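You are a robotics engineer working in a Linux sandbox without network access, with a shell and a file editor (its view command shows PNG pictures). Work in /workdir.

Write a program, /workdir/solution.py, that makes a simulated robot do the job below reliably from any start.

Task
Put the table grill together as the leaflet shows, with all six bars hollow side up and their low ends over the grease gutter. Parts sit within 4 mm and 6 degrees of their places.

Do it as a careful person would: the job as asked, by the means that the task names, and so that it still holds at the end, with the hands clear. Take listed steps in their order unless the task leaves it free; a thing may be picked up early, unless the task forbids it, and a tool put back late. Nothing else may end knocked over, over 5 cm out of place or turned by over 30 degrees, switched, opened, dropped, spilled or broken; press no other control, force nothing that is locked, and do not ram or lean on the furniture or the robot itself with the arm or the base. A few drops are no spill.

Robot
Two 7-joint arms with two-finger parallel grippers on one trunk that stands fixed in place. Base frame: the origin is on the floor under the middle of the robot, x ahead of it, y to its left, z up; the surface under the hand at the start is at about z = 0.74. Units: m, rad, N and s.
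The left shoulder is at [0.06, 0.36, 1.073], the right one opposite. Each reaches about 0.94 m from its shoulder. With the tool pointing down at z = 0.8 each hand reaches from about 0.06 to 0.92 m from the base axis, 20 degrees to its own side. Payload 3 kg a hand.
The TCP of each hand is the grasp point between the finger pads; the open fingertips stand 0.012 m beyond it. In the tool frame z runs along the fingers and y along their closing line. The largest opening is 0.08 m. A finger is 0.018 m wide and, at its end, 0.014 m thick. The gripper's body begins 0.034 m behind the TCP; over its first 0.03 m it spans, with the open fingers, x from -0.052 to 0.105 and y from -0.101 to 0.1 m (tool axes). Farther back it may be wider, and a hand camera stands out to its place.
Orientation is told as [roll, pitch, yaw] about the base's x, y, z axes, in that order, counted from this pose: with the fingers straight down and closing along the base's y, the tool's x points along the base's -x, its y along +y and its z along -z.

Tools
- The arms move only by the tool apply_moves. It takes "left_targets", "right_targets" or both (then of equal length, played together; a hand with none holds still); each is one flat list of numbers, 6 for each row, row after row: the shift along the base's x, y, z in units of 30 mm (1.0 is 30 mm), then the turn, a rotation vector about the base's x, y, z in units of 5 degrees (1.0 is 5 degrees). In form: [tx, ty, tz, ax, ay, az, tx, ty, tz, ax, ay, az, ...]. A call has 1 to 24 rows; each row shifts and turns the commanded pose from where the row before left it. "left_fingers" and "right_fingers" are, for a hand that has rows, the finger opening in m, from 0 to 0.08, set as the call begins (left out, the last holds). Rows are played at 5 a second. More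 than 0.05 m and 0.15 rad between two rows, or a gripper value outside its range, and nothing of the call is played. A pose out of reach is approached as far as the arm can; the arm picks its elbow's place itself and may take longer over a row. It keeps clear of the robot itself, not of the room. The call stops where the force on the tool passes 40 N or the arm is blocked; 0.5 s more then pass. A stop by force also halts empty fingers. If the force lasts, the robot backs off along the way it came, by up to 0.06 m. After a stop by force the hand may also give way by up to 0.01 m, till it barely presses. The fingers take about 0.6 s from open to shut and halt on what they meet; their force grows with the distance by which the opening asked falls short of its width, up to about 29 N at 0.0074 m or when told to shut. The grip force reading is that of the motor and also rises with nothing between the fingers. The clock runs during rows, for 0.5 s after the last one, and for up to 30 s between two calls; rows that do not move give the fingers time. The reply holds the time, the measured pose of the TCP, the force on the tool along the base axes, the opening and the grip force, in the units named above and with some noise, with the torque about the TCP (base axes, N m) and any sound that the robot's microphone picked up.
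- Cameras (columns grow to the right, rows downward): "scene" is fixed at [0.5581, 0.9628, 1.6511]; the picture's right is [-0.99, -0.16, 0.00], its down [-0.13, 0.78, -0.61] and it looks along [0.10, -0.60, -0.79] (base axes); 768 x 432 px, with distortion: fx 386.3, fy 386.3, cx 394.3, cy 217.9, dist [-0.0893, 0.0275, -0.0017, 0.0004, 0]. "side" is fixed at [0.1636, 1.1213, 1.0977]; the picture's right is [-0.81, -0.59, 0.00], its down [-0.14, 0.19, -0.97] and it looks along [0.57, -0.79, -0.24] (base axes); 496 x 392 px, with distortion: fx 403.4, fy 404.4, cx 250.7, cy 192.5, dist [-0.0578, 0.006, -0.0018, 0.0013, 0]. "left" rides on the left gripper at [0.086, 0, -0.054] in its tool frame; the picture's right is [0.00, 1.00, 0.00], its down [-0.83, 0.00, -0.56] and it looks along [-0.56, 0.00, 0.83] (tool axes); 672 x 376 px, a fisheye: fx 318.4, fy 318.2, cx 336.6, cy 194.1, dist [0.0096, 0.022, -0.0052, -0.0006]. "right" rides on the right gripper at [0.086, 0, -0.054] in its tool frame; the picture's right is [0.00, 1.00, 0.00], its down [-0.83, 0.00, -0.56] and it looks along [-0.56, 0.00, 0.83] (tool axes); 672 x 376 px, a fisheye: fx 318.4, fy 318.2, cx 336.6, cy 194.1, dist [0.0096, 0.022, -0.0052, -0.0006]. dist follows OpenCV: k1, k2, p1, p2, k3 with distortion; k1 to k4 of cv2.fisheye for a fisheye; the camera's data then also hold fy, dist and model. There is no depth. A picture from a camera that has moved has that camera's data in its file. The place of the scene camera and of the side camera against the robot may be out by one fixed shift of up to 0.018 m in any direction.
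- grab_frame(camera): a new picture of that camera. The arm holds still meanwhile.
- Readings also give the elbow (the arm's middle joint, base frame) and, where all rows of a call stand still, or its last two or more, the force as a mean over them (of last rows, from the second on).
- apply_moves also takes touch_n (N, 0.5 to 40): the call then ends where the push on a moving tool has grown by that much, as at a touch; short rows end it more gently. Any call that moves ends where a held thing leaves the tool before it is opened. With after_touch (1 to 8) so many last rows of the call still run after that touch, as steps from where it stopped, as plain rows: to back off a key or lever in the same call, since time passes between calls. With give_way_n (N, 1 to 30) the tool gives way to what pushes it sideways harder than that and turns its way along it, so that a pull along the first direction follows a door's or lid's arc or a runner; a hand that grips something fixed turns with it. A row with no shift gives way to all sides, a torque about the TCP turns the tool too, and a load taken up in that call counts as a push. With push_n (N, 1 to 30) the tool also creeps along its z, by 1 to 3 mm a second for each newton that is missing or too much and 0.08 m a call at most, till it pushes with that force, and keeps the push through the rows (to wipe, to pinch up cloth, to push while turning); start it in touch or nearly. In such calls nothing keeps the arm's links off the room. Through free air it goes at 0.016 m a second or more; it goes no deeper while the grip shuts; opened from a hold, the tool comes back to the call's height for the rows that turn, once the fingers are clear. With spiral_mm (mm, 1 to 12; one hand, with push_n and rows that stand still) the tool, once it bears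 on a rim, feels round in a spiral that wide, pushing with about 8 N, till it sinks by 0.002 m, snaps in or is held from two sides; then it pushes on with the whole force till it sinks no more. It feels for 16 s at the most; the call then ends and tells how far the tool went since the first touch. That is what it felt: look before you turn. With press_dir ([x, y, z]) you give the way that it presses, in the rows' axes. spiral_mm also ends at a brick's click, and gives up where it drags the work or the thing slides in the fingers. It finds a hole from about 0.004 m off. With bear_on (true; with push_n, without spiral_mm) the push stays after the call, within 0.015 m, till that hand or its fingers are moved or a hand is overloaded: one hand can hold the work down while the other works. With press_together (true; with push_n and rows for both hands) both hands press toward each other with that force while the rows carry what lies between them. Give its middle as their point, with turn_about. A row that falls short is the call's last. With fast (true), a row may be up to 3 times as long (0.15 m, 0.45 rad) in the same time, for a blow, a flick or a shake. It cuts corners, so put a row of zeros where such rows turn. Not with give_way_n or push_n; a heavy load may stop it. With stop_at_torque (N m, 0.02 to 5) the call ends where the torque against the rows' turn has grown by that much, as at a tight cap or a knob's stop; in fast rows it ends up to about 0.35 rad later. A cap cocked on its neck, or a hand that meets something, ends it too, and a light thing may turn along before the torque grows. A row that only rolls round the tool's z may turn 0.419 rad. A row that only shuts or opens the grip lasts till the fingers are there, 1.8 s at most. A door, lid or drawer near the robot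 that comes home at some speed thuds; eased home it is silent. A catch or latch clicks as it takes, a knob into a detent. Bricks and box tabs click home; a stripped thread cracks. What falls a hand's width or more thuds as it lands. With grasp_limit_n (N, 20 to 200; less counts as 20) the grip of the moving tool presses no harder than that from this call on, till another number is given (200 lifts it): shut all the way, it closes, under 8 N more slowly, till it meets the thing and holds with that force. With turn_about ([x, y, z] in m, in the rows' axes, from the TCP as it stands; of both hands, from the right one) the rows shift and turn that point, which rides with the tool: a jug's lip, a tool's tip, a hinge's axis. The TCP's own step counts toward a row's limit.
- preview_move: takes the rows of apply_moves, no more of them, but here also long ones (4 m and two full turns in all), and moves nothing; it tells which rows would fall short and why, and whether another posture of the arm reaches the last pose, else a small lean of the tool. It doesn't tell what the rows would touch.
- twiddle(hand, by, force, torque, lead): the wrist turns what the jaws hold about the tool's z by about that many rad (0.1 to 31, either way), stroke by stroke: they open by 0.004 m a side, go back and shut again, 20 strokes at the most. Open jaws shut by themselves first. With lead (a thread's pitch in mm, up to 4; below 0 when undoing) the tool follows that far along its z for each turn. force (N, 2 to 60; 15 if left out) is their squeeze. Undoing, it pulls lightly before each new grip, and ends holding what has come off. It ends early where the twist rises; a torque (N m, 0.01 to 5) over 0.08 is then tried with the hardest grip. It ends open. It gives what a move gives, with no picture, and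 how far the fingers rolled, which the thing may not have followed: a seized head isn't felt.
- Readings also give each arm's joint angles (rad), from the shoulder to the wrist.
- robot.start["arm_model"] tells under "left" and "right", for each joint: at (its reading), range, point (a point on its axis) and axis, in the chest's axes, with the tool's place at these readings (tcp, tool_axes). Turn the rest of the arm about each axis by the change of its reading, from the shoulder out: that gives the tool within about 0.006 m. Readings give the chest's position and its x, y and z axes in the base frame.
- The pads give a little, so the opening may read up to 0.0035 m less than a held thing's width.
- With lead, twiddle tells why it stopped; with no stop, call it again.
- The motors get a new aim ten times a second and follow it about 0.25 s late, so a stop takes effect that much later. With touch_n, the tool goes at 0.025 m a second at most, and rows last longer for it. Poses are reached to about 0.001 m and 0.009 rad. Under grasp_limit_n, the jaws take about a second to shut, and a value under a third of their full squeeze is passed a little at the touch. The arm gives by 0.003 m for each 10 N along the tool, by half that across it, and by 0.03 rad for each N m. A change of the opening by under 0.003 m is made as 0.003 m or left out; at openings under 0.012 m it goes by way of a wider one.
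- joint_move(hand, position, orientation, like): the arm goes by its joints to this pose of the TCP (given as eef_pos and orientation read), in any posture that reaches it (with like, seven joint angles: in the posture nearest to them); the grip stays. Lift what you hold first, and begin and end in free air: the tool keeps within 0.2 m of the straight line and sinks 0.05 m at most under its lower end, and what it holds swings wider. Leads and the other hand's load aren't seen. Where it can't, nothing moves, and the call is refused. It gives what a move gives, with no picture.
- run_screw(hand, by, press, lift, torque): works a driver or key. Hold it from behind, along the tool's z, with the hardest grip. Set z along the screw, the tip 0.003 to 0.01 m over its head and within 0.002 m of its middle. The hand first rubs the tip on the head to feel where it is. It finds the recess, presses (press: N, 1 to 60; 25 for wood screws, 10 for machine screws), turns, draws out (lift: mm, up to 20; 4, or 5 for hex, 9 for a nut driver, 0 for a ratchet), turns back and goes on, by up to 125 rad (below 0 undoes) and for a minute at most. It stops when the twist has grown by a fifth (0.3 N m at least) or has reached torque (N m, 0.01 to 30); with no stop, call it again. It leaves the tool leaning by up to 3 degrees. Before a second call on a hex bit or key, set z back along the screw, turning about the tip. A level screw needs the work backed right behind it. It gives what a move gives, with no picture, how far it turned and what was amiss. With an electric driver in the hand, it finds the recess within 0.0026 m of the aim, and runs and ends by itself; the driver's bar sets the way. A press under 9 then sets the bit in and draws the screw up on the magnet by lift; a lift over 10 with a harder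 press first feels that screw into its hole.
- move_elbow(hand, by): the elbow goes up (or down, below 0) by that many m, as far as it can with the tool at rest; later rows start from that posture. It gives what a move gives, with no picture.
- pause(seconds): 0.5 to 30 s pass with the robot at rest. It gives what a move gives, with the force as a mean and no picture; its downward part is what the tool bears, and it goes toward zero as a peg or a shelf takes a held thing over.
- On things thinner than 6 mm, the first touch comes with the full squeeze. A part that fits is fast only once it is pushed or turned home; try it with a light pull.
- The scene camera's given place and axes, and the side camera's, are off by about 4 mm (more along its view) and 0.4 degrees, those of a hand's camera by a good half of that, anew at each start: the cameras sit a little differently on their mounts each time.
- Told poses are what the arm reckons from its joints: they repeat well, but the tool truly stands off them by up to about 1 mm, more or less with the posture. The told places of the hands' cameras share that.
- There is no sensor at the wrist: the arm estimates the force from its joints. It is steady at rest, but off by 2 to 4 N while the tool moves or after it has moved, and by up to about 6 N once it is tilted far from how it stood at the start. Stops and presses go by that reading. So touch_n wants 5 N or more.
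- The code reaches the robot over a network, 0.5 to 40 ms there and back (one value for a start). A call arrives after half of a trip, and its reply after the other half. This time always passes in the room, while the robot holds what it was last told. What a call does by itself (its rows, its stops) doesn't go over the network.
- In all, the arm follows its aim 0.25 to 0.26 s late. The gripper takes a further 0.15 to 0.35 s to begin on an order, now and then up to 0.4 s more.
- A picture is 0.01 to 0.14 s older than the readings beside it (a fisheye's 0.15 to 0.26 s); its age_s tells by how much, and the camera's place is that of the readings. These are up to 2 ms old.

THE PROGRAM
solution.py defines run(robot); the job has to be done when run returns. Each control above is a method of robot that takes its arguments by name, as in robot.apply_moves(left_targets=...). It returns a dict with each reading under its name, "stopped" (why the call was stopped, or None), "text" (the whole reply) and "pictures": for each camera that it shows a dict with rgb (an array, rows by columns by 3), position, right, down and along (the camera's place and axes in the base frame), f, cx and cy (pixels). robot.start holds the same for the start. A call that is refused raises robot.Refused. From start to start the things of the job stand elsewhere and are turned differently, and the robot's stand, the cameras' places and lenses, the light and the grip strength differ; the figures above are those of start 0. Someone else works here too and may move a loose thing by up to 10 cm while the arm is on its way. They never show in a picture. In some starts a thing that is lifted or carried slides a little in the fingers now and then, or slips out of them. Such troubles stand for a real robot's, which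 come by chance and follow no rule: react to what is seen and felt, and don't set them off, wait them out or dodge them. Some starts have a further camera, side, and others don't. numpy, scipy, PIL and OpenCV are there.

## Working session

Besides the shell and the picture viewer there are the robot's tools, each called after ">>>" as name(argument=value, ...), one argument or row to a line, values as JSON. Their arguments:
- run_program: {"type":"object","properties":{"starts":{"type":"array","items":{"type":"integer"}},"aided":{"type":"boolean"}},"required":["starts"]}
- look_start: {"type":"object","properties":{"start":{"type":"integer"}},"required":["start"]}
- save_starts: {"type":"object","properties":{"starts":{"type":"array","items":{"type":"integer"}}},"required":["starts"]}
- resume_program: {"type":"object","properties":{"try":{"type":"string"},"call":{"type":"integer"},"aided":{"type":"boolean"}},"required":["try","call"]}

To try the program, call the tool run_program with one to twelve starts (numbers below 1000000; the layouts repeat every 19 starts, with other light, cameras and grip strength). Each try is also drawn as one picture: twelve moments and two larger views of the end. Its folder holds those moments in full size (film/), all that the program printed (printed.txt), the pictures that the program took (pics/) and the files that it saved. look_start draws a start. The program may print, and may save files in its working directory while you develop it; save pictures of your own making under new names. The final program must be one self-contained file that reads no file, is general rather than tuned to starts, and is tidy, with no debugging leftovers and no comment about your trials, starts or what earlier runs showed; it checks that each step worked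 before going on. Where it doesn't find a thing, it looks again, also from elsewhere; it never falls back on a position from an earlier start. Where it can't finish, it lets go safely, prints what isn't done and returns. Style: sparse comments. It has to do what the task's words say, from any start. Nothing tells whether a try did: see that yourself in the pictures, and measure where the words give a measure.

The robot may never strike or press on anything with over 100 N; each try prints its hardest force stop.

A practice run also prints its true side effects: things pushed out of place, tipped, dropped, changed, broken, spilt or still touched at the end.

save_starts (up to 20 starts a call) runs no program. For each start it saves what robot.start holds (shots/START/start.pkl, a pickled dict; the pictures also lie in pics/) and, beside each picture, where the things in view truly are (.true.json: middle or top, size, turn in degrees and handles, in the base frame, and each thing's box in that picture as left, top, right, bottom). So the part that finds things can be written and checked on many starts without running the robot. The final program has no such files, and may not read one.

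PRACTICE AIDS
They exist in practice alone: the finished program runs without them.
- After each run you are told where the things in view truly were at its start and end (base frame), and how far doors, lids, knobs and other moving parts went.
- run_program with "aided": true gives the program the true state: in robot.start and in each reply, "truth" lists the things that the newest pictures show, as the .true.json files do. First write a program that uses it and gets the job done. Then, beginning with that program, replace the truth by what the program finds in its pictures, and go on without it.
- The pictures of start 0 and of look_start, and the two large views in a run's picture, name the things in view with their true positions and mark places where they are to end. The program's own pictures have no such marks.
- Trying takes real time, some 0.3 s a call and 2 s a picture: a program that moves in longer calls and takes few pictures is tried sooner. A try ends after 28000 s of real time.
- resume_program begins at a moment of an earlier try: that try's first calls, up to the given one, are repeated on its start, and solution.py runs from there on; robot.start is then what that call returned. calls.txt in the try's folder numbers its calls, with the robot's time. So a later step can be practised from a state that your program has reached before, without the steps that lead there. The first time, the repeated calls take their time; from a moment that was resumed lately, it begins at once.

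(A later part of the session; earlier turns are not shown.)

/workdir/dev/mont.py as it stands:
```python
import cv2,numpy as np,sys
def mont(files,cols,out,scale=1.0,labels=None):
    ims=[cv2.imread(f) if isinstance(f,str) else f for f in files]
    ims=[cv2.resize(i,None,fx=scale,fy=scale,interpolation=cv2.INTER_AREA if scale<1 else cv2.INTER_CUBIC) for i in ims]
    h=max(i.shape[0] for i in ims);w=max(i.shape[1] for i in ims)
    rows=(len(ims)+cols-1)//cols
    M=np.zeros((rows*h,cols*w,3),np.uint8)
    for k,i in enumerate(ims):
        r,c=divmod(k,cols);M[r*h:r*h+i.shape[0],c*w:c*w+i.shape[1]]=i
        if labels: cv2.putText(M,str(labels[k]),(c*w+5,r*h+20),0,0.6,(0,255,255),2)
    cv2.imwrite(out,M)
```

View /workdir/dev/m1.png

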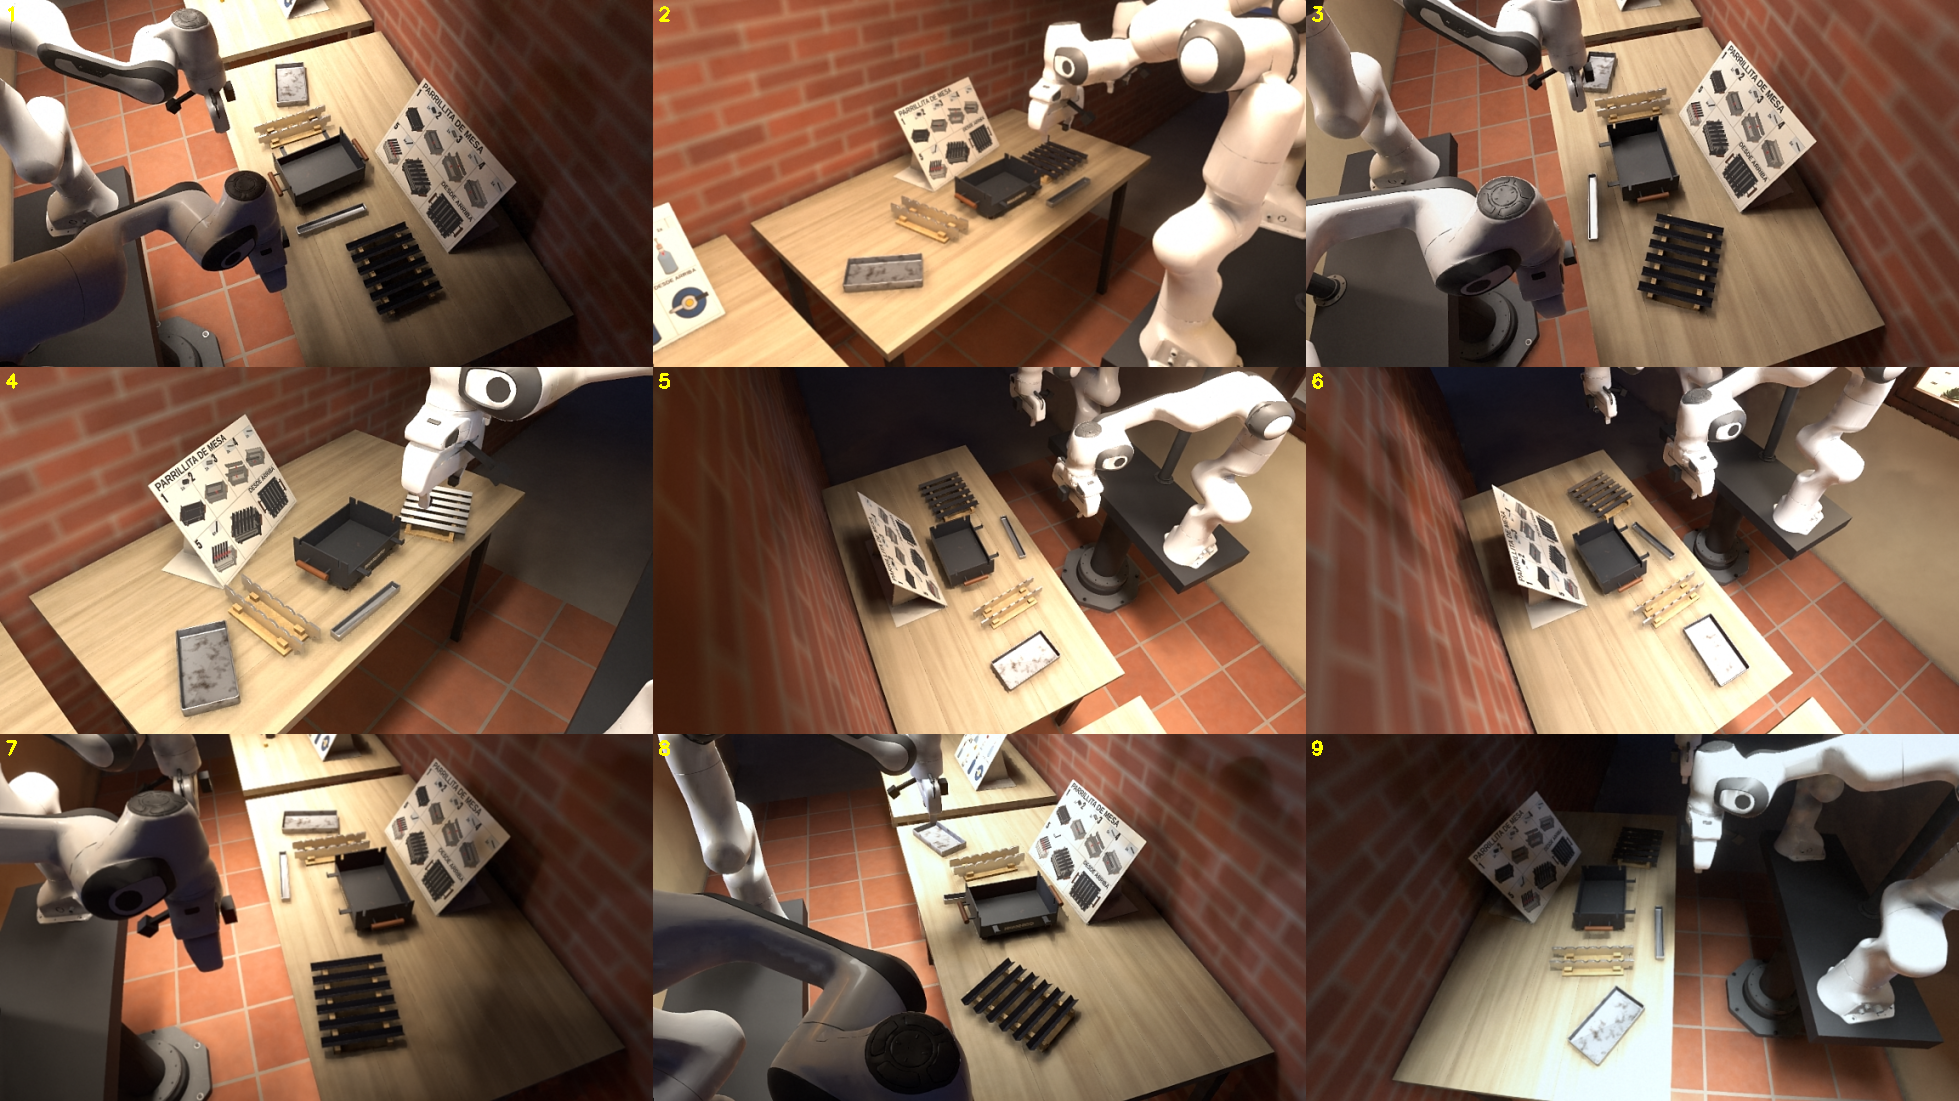

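View /workdir/dev/m2.png

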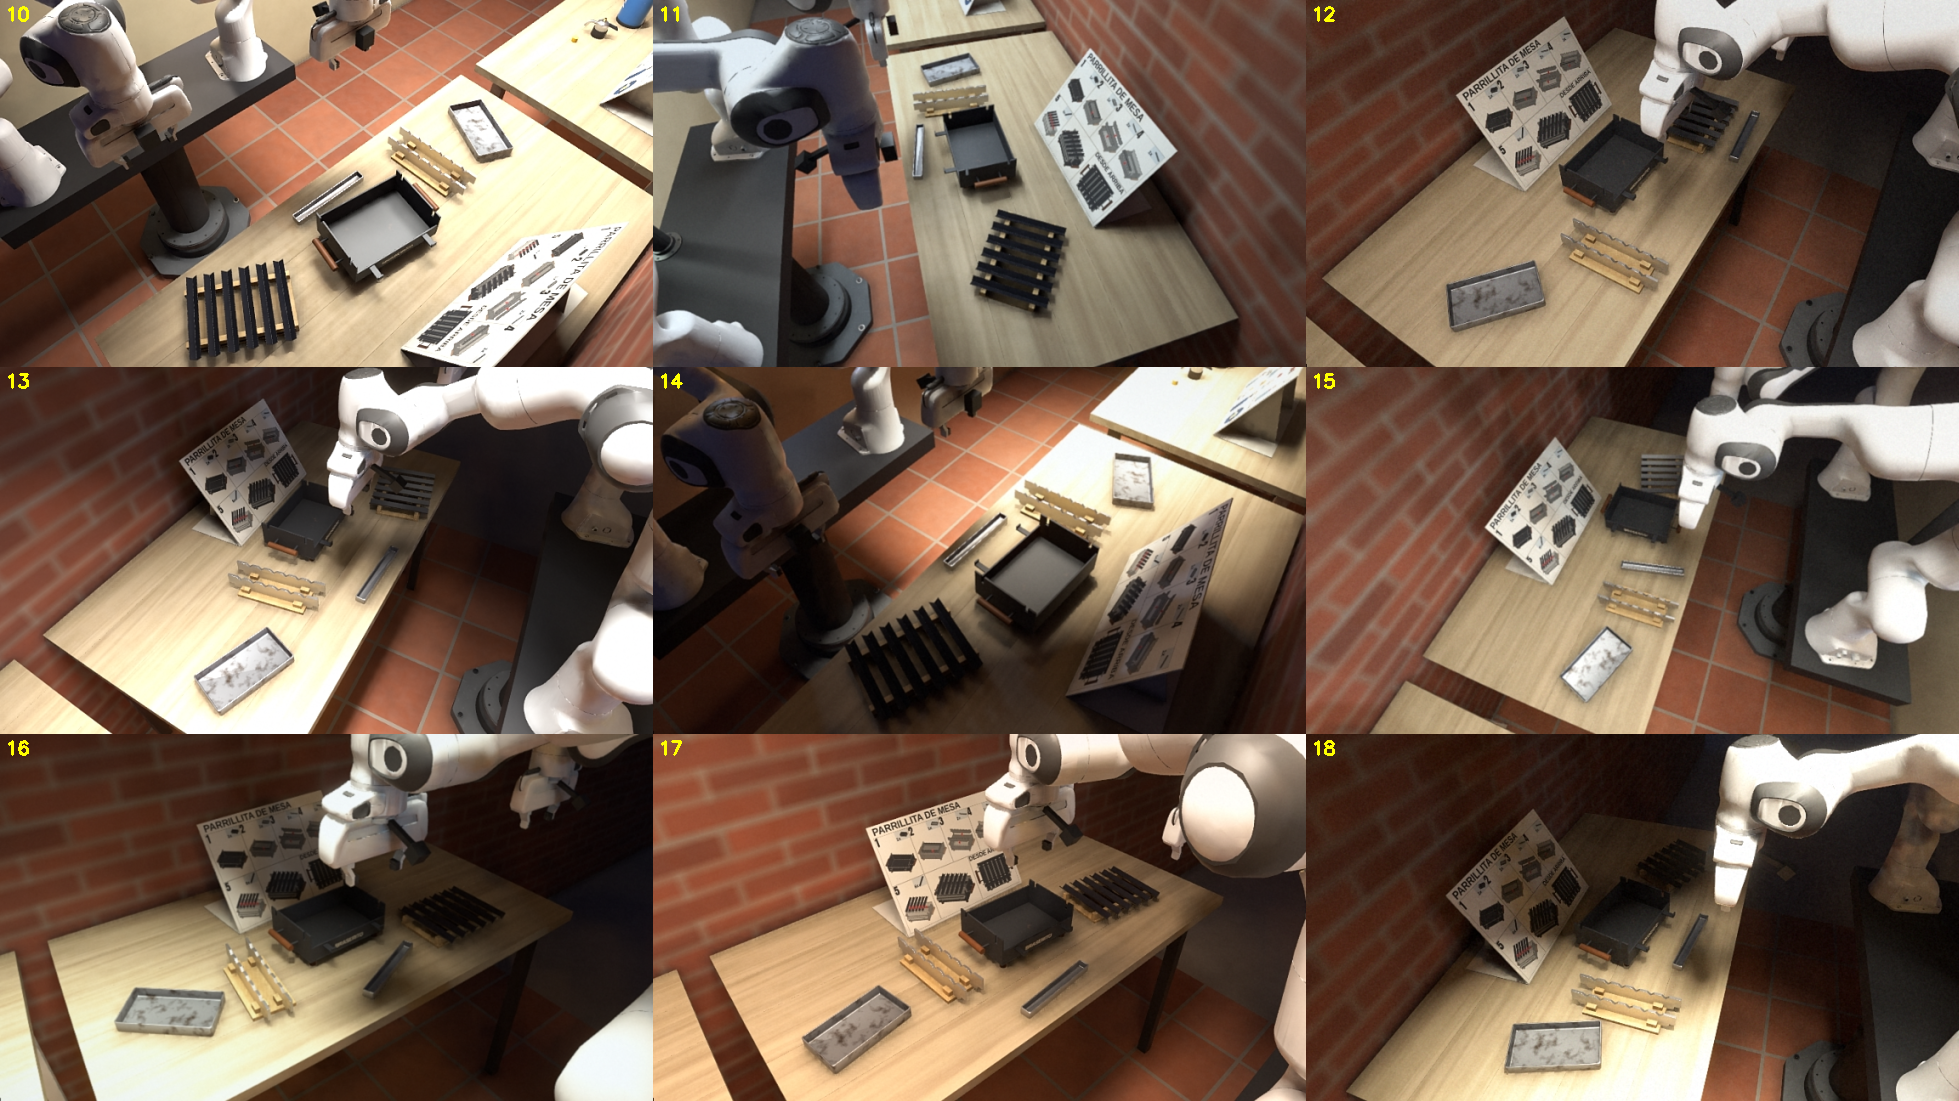

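```bash
cd /workdir/dev && cat > cam.py <<'E'
import numpy as np, cv2, json
class Cam:
    def __init__(s,p):
        s.p=np.array(p['position'],float)
        R=np.array([p['right'],p['down'],p['along']],float)
        u,_,v=np.linalg.svd(R); s.R=u@v
        s.f=p['f'];s.fy=p.get('fy',p['f']);s.cx=p['cx'];s.cy=p['cy']
        s.d=np.array(p.get('dist',[0]*5),float);s.fish=p.get('model')=='fisheye'
        s.K=np.array([[s.f,0,s.cx],[0,s.fy,s.cy],[0,0,1]])
        s.rgb=p.get('rgb')
    def proj(s,X):
        X=np.asarray(X,float);c=(X-s.p)@s.R.T
        if s.fish:
            r=np.hypot(c[...,0],c[...,1]);t=np.arctan2(r,c[...,2]);t2=t*t
            td=t*(1+t2*(s.d[0]+t2*(s.d[1]+t2*(s.d[2]+t2*s.d[3]))))
            k=td/np.maximum(r,1e-12);x=c[...,0]*k;y=c[...,1]*k
        else:
            a=c[...,0]/c[...,2];b=c[...,1]/c[...,2];r2=a*a+b*b
            k=1+r2*(s.d[0]+r2*(s.d[1]+r2*s.d[4]))
            x=a*k+2*s.d[2]*a*b+s.d[3]*(r2+2*a*a);y=b*k+s.d[2]*(r2+2*b*b)+2*s.d[3]*a*b
        return np.stack([x*s.f+s.cx,y*s.fy+s.cy],-1)
    def ray(s,uv):
        uv=np.asarray(uv,float).reshape(-1,1,2)
        if s.fish:
            x=(uv[:,0,0]-s.cx)/s.f;y=(uv[:,0,1]-s.cy)/s.fy;td=np.hypot(x,y);t=td.copy()
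            for _ in range(10):
                t2=t*t;t=td/(1+t2*(s.d[0]+t2*(s.d[1]+t2*(s.d[2]+t2*s.d[3]))))
            k=np.sin(t)/np.maximum(td,1e-12);d=np.stack([x*k,y*k,np.cos(t)],-1)
        else:
            n=cv2.undistortPoints(uv,s.K,s.d)[:,0];d=np.c_[n,np.ones(len(n))];d/=np.linalg.norm(d,axis=1)[:,None]
        return d@s.R
    def onz(s,uv,z):
        d=s.ray(uv);return s.p+d*((z-s.p[2])/d[:,2])[:,None]
def load(f):
    f=f[:-4] if f.endswith('.png') else f
    p=json.load(open(f+'.json'));p['rgb']=cv2.imread(f+'.png')[...,::-1].copy();return Cam(p)
def tri(cams,uvs):
    A=np.zeros((3,3));b=np.zeros(3)
    for c,uv in zip(cams,uvs):
        d=c.ray(uv)[0];M=np.eye(3)-np.outer(d,d);A+=M;b+=M@c.p
    X=np.linalg.solve(A,b)
    return X,[np.linalg.norm(c.proj(X)-uv) for c,uv in zip(cams,uvs)]
def plane(c,o,ex,ey,w,h,res):
    u=(np.arange(int(w/res))-int(w/res)/2)*res;v=(np.arange(int(h/res))-int(h/res)/2)*res
    X=np.array(o)+u[None,:,None]*np.array(ex)+v[:,None,None]*np.array(ey)
    m=c.proj(X).astype(np.float32)
    return cv2.remap(c.rgb,m[...,0],m[...,1],cv2.INTER_CUBIC)
E
python3 -c "
from cam import *
a=load('../shots/0/pics/000_scene');b=load('../shots/0/pics/000_side')
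print(tri([a,b],[(252,85),(213,125)]),tri([a,b],[(174,184),(106,131)]))
print(a.onz([(312,154),(259,254)],0.74))
print(a.onz([(290,77),(115,385),(421,430),(440,215)],0.74))
"
cat > /workdir/solution.py <<'E'
import numpy as np
from scipy.spatial.transform import Rotation as Rot
R0=np.diag([-1.,1,-1])
def rot(o): return Rot.from_euler('xyz',o).as_matrix()@R0
def run(robot):
    st={'r':robot.start}
    def go(h,p,o,fing=None):
        r=st['r'];p0=np.array(r[h+'_eef_pos']);Ra=rot(r[h+'_orientation']);Rb=rot(np.radians(o))
        d=np.array(p)-p0;w=Rot.from_matrix(Rb@Ra.T).as_rotvec()
        n=int(max(1,np.ceil(np.linalg.norm(d)/0.04),np.ceil(np.linalg.norm(w)/0.13)))
        row=list(d/n/0.03)+list(np.degrees(w)/n/5)
        while n>0:
            k=min(n,22);n-=k
            st['r']=robot.apply_moves(**{h+'_targets':row*k+([0]*12 if n==0 else [])})
        r=st['r']
        print(h,p,o,'->',r[h+'_eef_pos'],np.degrees(r[h+'_orientation']).round(1),r['stopped'],r[h+'_joint angles'],r['clock'],list(r.get('pictures',{})))
    def pic(h):
        r=robot.grab_frame(camera=h);print(r['text'][:600],list(r.keys()))
    go('left',[0.80,0.24,1.02],[0,-20,0]);pic('left')
    go('left',[0.90,0.34,0.98],[0,-25,0]);pic('left')
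    go('left',[0.90,0.24,0.98],[0,-25,0]);pic('left')
    go('left',[0.90,0.14,0.98],[0,-25,0]);pic('left')
    go('left',[0.88,0.14,0.92],[0,-25,0]);pic('left')
    go('left',[0.88,0.24,0.92],[0,-25,0]);pic('left')
    go('left',[0.88,0.34,0.92],[0,-25,0]);pic('left')
    print(st['r']['text'])
E
```

```text
(array([1.14969615, 0.01278818, 0.98495324]), [np.float64(2.632089159649372), np.float64(2.2168178042112814)]) (array([1.16936043, 0.44471493, 0.99614671]), [np.float64(2.2070585755723138), np.float64(1.8384499622298673)])
[[0.99675034 0.04120314 0.74      ]
 [1.02674741 0.45745913 0.74      ]]
[[ 1.23190374 -0.40375902  0.74      ]
 [ 1.2345015   0.86138114  0.74      ]
 [ 0.5232797   0.82435947  0.74      ]
 [ 0.53888626  0.23582     0.74      ]]
```

```bash
cd /workdir && python3 - <<'E'
s=open('solution.py').read()
i=s.index("    go('left',[0.80")
s=s[:i]+"""    go('left',[0.85,0.24,1.02],[0,-25,0]);pic('left')
    go('left',[0.99,0.34,0.98],[0,-28,0]);pic('left')
    go('left',[0.99,0.24,0.98],[0,-28,0]);pic('left')
    go('left',[0.99,0.14,0.98],[0,-28,0]);pic('left')
    go('left',[0.97,0.14,0.88],[0,-22,0]);pic('left')
    go('left',[0.97,0.24,0.88],[0,-22,0]);pic('left')
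    go('left',[0.97,0.34,0.88],[0,-22,0]);pic('left')
    print(st['r']['text'])
"""
s=s.replace("0.88],[0,-22","0.91],[0,-22")
open('solution.py','w').write(s)
E
```

```text
(no output)
```

>>> run_program(
  starts=[0],
)

```text
start 0: the program ran to its end; ended at 8 s after 14 calls; force stops 0; side effects: none; picture: runs/002_start0/film.png
truly, at the start (base frame, m): table brazier middle [0.767, 0.216, 0.789], turned -84.0 degrees; coal pan middle [0.732, 0.678, 0.754], turned 143.0 degrees; grease gutter middle [0.57, 0.243, 0.75], turned -99.0 degrees; notched rail middle [0.802, 0.503, 0.771], turned 9.0 degrees; notched rail middle [0.81, 0.454, 0.771], turned 9.0 degrees; grill bar middle [0.696, -0.001, 0.769], turned -88.0 degrees; grill bar middle [0.697, -0.041, 0.769], turned -88.0 degrees; grill bar middle [0.698, -0.081, 0.769], turned -88.0 degrees; grill bar middle [0.699, -0.121, 0.769], turned -88.0 degrees; grill bar middle [0.701, -0.161, 0.769], turned -88.0 degrees; grill bar middle [0.702, -0.201, 0.769], turned -88.0 degrees; notched block middle [0.699, -0.101, 0.754], turned -88.0 degrees; slotted block middle [0.806, 0.478, 0.752], turned -81.0 degrees
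truly, at the end (base frame, m): table brazier middle [0.767, 0.216, 0.789], turned -84.0 degrees; coal pan middle [0.732, 0.678, 0.754], turned 143.0 degrees; grease gutter middle [0.57, 0.243, 0.75], turned -99.0 degrees; notched rail middle [0.802, 0.503, 0.771], turned 9.0 degrees; notched rail middle [0.81, 0.454, 0.771], turned 9.0 degrees; grill bar middle [0.696, -0.001, 0.769], turned -88.0 degrees; grill bar middle [0.697, -0.041, 0.769], turned -88.0 degrees; grill bar middle [0.698, -0.081, 0.769], turned -88.0 degrees; grill bar middle [0.699, -0.121, 0.769], turned -88.0 degrees; grill bar middle [0.701, -0.161, 0.769], turned -88.0 degrees; grill bar middle [0.702, -0.201, 0.769], turned -88.0 degrees; leaflet middle [1.103, 0.243, 0.873], turned -94.0 degrees; slotted block middle [0.806, 0.478, 0.752], turned -81.0 degrees; notched block middle [0.699, -0.101, 0.754], turned -88.0 degrees
left [0.85, 0.24, 1.02] [0, -25, 0] -> [0.8496, 0.2396, 1.019] [  0.  -25.2   0.2] None [0.145, 0.637, 0.017, 1.422, -0.129, 0.651, 0.246] 2.6 []
taken ['stopped', 'text', 'taken', 'pictures']
left [0.99, 0.34, 0.98] [0, -28, 0] -> [0.9468, 0.311, 0.9925] [  0.1 -26.8  -0.3] None [0.051, 1.216, 0.033, 0.483, -0.066, 0.976, 0.073] 4.0 []
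taken ['stopped', 'text', 'taken', 'pictures']
left [0.99, 0.24, 0.98] [0, -28, 0] -> [0.9471, 0.309, 0.992] [  0.1 -26.9  -0.3] None [0.052, 1.218, 0.031, 0.482, -0.066, 0.972, 0.077] 4.8 []
taken ['stopped', 'text', 'taken', 'pictures']
left [0.99, 0.14, 0.98] [0, -28, 0] -> [0.9468, 0.3056, 0.9911] [  0.1 -26.9  -0.3] None [0.059, 1.267, 0.03, 0.394, -0.066, 1.011, 0.077] 5.5 []
taken ['stopped', 'text', 'taken', 'pictures']
left [0.97, 0.14, 0.91] [0, -22, 0] -> [0.9461, 0.2951, 0.9863] [  0.2 -26.8  -0.4] None [0.075, 1.206, 0.014, 0.52, -0.058, 0.949, 0.094] 6.3 []
taken ['stopped', 'text', 'taken', 'pictures']
left [0.97, 0.24, 0.91] [0, -22, 0] -> [0.9454, 0.2925, 0.9828] [  0.  -26.5  -0.3] None [0.08, 1.232, 0.005, 0.478, -0.047, 0.972, 0.093] 7.2 []
taken ['stopped', 'text', 'taken', 'pictures']
left [0.97, 0.34, 0.91] [0, -22, 0] -> [0.9455, 0.2951, 0.9799] [  0.  -26.4  -0.3] None [0.079, 1.25, 0.003, 0.45, -0.044, 0.983, 0.089] 7.9 []
taken ['stopped', 'text', 'taken', 'pictures']
clock: 7.9
left_eef_pos: [0.9455, 0.2951, 0.9799]
left_orientation: [0.0, -0.461, -0.006]
left_contact_force: [1.5, 0.5, 0.6]
left_wrist_torque: [-0.1, 0.1, -0.09]
left_gripper_width: 0.08
left_gripper_force: 0.0
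left_joint angles: [0.079, 1.25, 0.003, 0.45, -0.044, 0.983, 0.089]
left_elbow: [0.385, 0.3338, 1.0941]
left hand out of reach, approached as far as the arm can: row 1 (row 1: the arm is stretched; short by 0.027 m and 0.017 rad)
right_eef_pos: [0.5156, -0.151, 1.0587]
right_orientation: [0.0, 0.0, 0.0]
right_contact_force: [0.7, -1.3, 1.3]
right_wrist_torque: [0.14, -0.05, 0.09]
right_gripper_width: 0.08
right_gripper_force: 0.0
right_joint angles: [0.328, -0.126, 0.099, 2.248, 0.014, 1.018, 0.419]
right_elbow: [0.0971, -0.3389, 1.397]
left joints allow a turn about the tool's z of: [3.84, -2.094]
chest position: [-0.0001, -0.0001, 1.073]
chest axes: [[1.0, 0.0, 0.0], [0.0, 1.0, 0.0], [0.0, 0.0, 1.0]]
```

```bash
cd /workdir && ls runs/002_start0 runs/002_start0/pics; cat runs/002_start0/calls.txt | cut -c1-200; cd dev; python3 -c "
from mont import *
import glob
f=sorted(glob.glob('../runs/002_start0/pics/*left.png'))
print(f)
mont([f[-1]],1,'m1.png',2.5)
"
```

```text
runs/002_start0:
calls.txt
film
film.png
pics
printed.txt
solution.py

runs/002_start0/pics:
000_left.json
000_left.png
000_right.json
000_right.png
000_scene.json
000_scene.png
000_side.json
000_side.png
002_left.json
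002_left.png
004_left.json
004_left.png
006_left.json
006_left.png
009_left.json
009_left.png
011_left.json
011_left.png
013_left.json
013_left.png
015_left.json
015_left.png
1 2.6 s apply_moves
2 2.6 s grab_frame
3 4.0 s apply_moves
4 4.0 s grab_frame
5 4.8 s apply_moves
6 4.8 s grab_frame
7 5.5 s apply_moves
8 5.5 s grab_frame
9 6.3 s apply_moves
10 6.3 s grab_frame
11 7.2 s apply_moves
12 7.2 s grab_frame
13 7.9 s apply_moves
14 8.0 s grab_frame
['../runs/002_start0/pics/000_left.png', '../runs/002_start0/pics/002_left.png', '../runs/002_start0/pics/004_left.png', '../runs/002_start0/pics/006_left.png', '../runs/002_start0/pics/009_left.png', '../runs/002_start0/pics/011_left.png', '../runs/002_start0/pics/013_left.png', '../runs/002_start0/pics/015_left.png']
```

View /workdir/dev/m1.png

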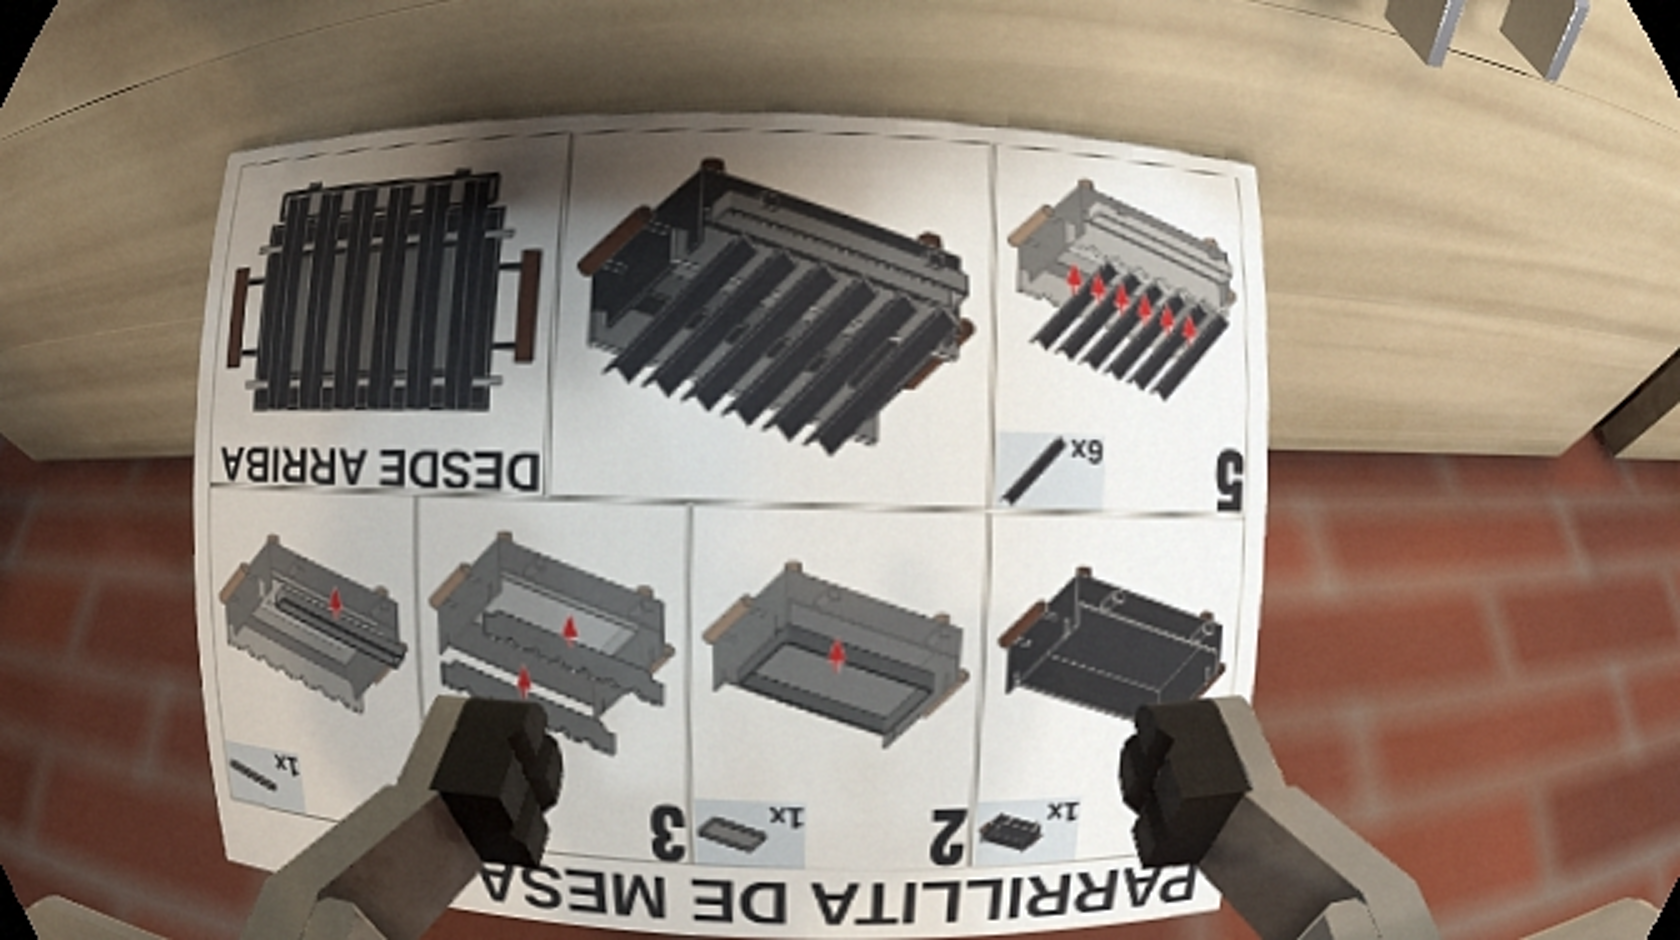

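```bash
cd /workdir/dev; python3 -c "
from cam import *
import glob
f=sorted(glob.glob('../runs/002_start0/pics/*left.png'))
c=load(f[-1])
y=np.radians(-94);ex=np.array([np.cos(y),np.sin(y),0]);b=np.array([-np.sin(y),np.cos(y),0])
ey=-(np.cos(np.radians(30))*np.array([0,0,1])+np.sin(np.radians(30))*b)
im=plane(c,[1.088,0.243,0.87],ex,ey,0.46,0.32,0.00025)
im=(255*(im/255.)**0.7).astype(np.uint8)
cv2.imwrite('m1.png',im[...,::-1])
"
```

```text
(no output)
```

View /workdir/dev/m1.png

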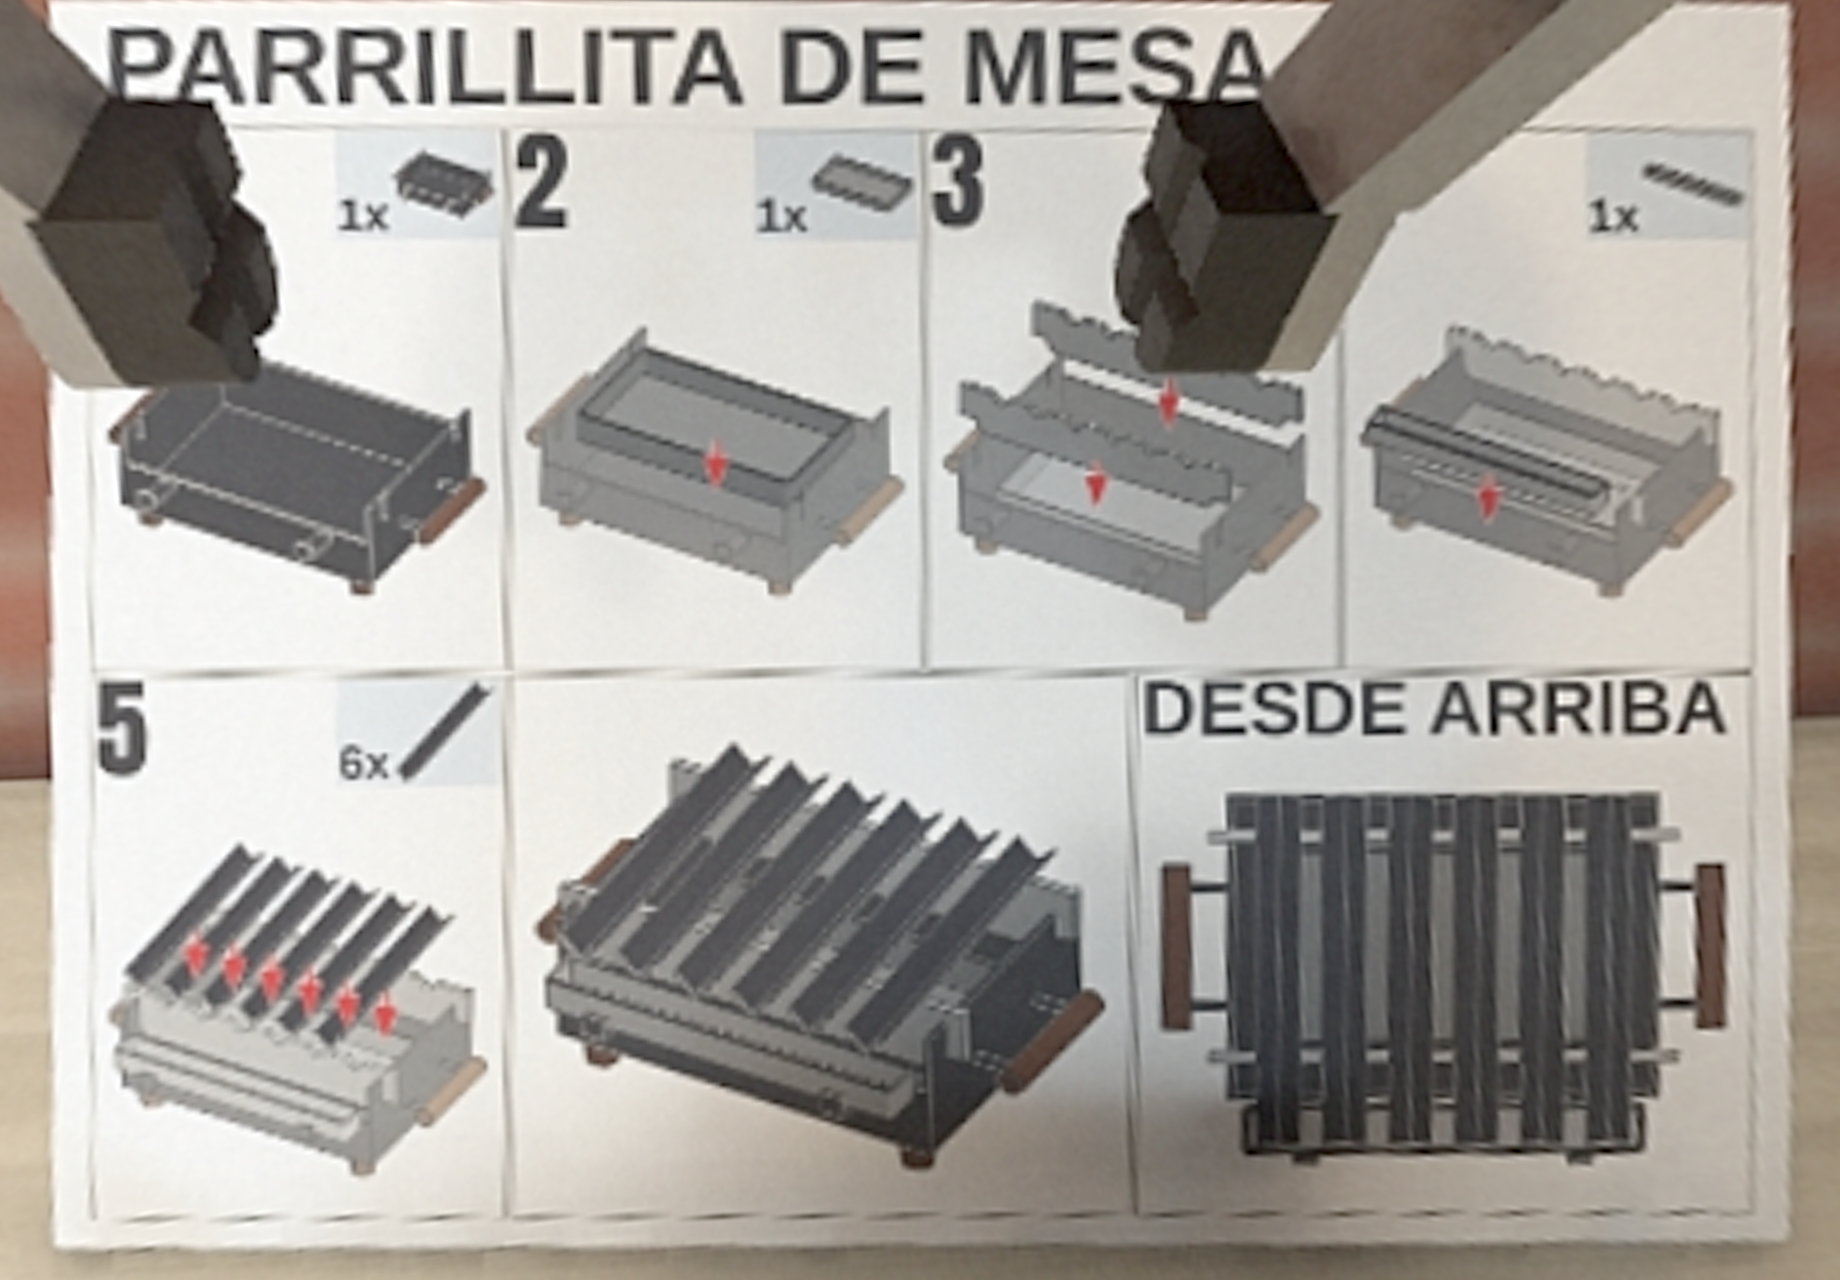

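```bash
cd /workdir && cat > dev/xlib.py <<'E'
import numpy as np, json
from scipy.spatial.transform import Rotation as Rot
R0=np.diag([-1.,1,-1])
def rot(o): return Rot.from_euler('xyz',o).as_matrix()@R0
CAMP=np.array([0.086,0,-0.054]);CAMA=np.array([-0.5637,0,0.8259])
class X:
    def __init__(s,robot): s.robot=robot;s.r=robot.start;s.n=0
    def pose(s,h): return np.array(s.r[h+'_eef_pos']),rot(s.r[h+'_orientation'])
    def go(s,h,p,o,fing=None,quiet=False,step=0.04,**kw):
        p0,Ra=s.pose(h);Rb=o if np.ndim(o)==2 else rot(np.radians(o))
        d=np.array(p)-p0;w=Rot.from_matrix(Rb@Ra.T).as_rotvec()
        n=int(max(1,np.ceil(np.linalg.norm(d)/step),np.ceil(np.linalg.norm(w)/0.13)))
        row=list(d/n/0.03)+list(np.degrees(w)/n/5)
        if fing is not None: kw[h+'_fingers']=fing
        while n>0:
            k=min(n,22);n-=k
            s.r=s.robot.apply_moves(**{h+'_targets':row*k+([0]*12 if n==0 else [])},**kw)
            if s.r['stopped']: break
        r=s.r
        if not quiet: print(h,np.round(p,4),'->',r[h+'_eef_pos'],np.degrees(r[h+'_orientation']).round(1),r['stopped'],'F',r[h+'_contact_force'],'w',r[h+'_gripper_width'],r['clock'],'SHORT' if 'out of reach' in r['text'] else '')
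        return r
    def view(s,h,tgt,dist,pitch,yaw,roll=0):
        R=rot(np.radians([roll,pitch,yaw]));c=np.array(tgt)-R@CAMA*dist;p=c-R@CAMP
        s.go(h,p,R);return s.pic(h)
    def pic(s,h):
        r=s.robot.grab_frame(camera=h)
        if 'truth' in r: s.truth=r['truth']
        return r
E
cat dev/xlib.py > solution.py; cat >> solution.py <<'E'
def run(robot):
    x=X(robot)
    T=robot.start['truth'];print(json.dumps(T)[:3000])
    T=T['things'] if isinstance(T,dict) else T
    g=lambda n:[t for t in T if t['name']==n]
    b=np.array(g('table brazier')[0]['centre'])
    h='left'
    x.go(h,[0.6,b[1],1.05],[0,0,0])
    x.view(h,b+[0,0,0.02],0.25,30,0)
    x.view(h,b+[0,0.08,0.03],0.18,30,0)
    x.view(h,b+[0,-0.08,0.03],0.18,30,0)
    x.view(h,b+[0,0,0.02],0.25,0,0)
    x.view(h,b+[-0.06,0,0.02],0.22,-25,0)
    x.view(h,b+[-0.06,0.08,0.02],0.2,-25,0)
    x.view(h,b+[-0.06,-0.08,0.02],0.2,-25,0)
    x.view(h,b+[0,0,0.03],0.27,0,0)
    x.view(h,b+[0,0,0.03],0.25,0,45)
    x.view(h,b+[0,0.06,0.03],0.2,0,80)
    x.view(h,b+[0,0,0.03],0.27,0,0)
    x.view(h,b+[0,0,0.03],0.25,0,-45)
    x.view(h,b+[0,-0.06,0.03],0.2,0,-80)
    x.view(h,b+[0,0,0.03],0.27,0,0)
    for n in ['notched rail','coal pan','grease gutter']:
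        c=np.array(g(n)[0]['centre'])
        x.go(h,[c[0]-0.05,c[1],1.0],[0,0,0])
        x.view(h,c,0.24,25,0)
        x.view(h,c,0.24,0,-40)
        x.view(h,c,0.24,0,-80)
    x.go(h,[0.55,0.4,1.05],[0,0,0])
    h='right'
    c=np.mean([t['centre'] for t in g('grill bar')],0)
    x.view(h,c,0.24,25,0)
    x.view(h,c,0.2,0,0)
    x.view(h,c+[-0.08,0,0],0.18,-25,0)
    x.view(h,c,0.22,0,70)
E
```

```text
(no output)
```

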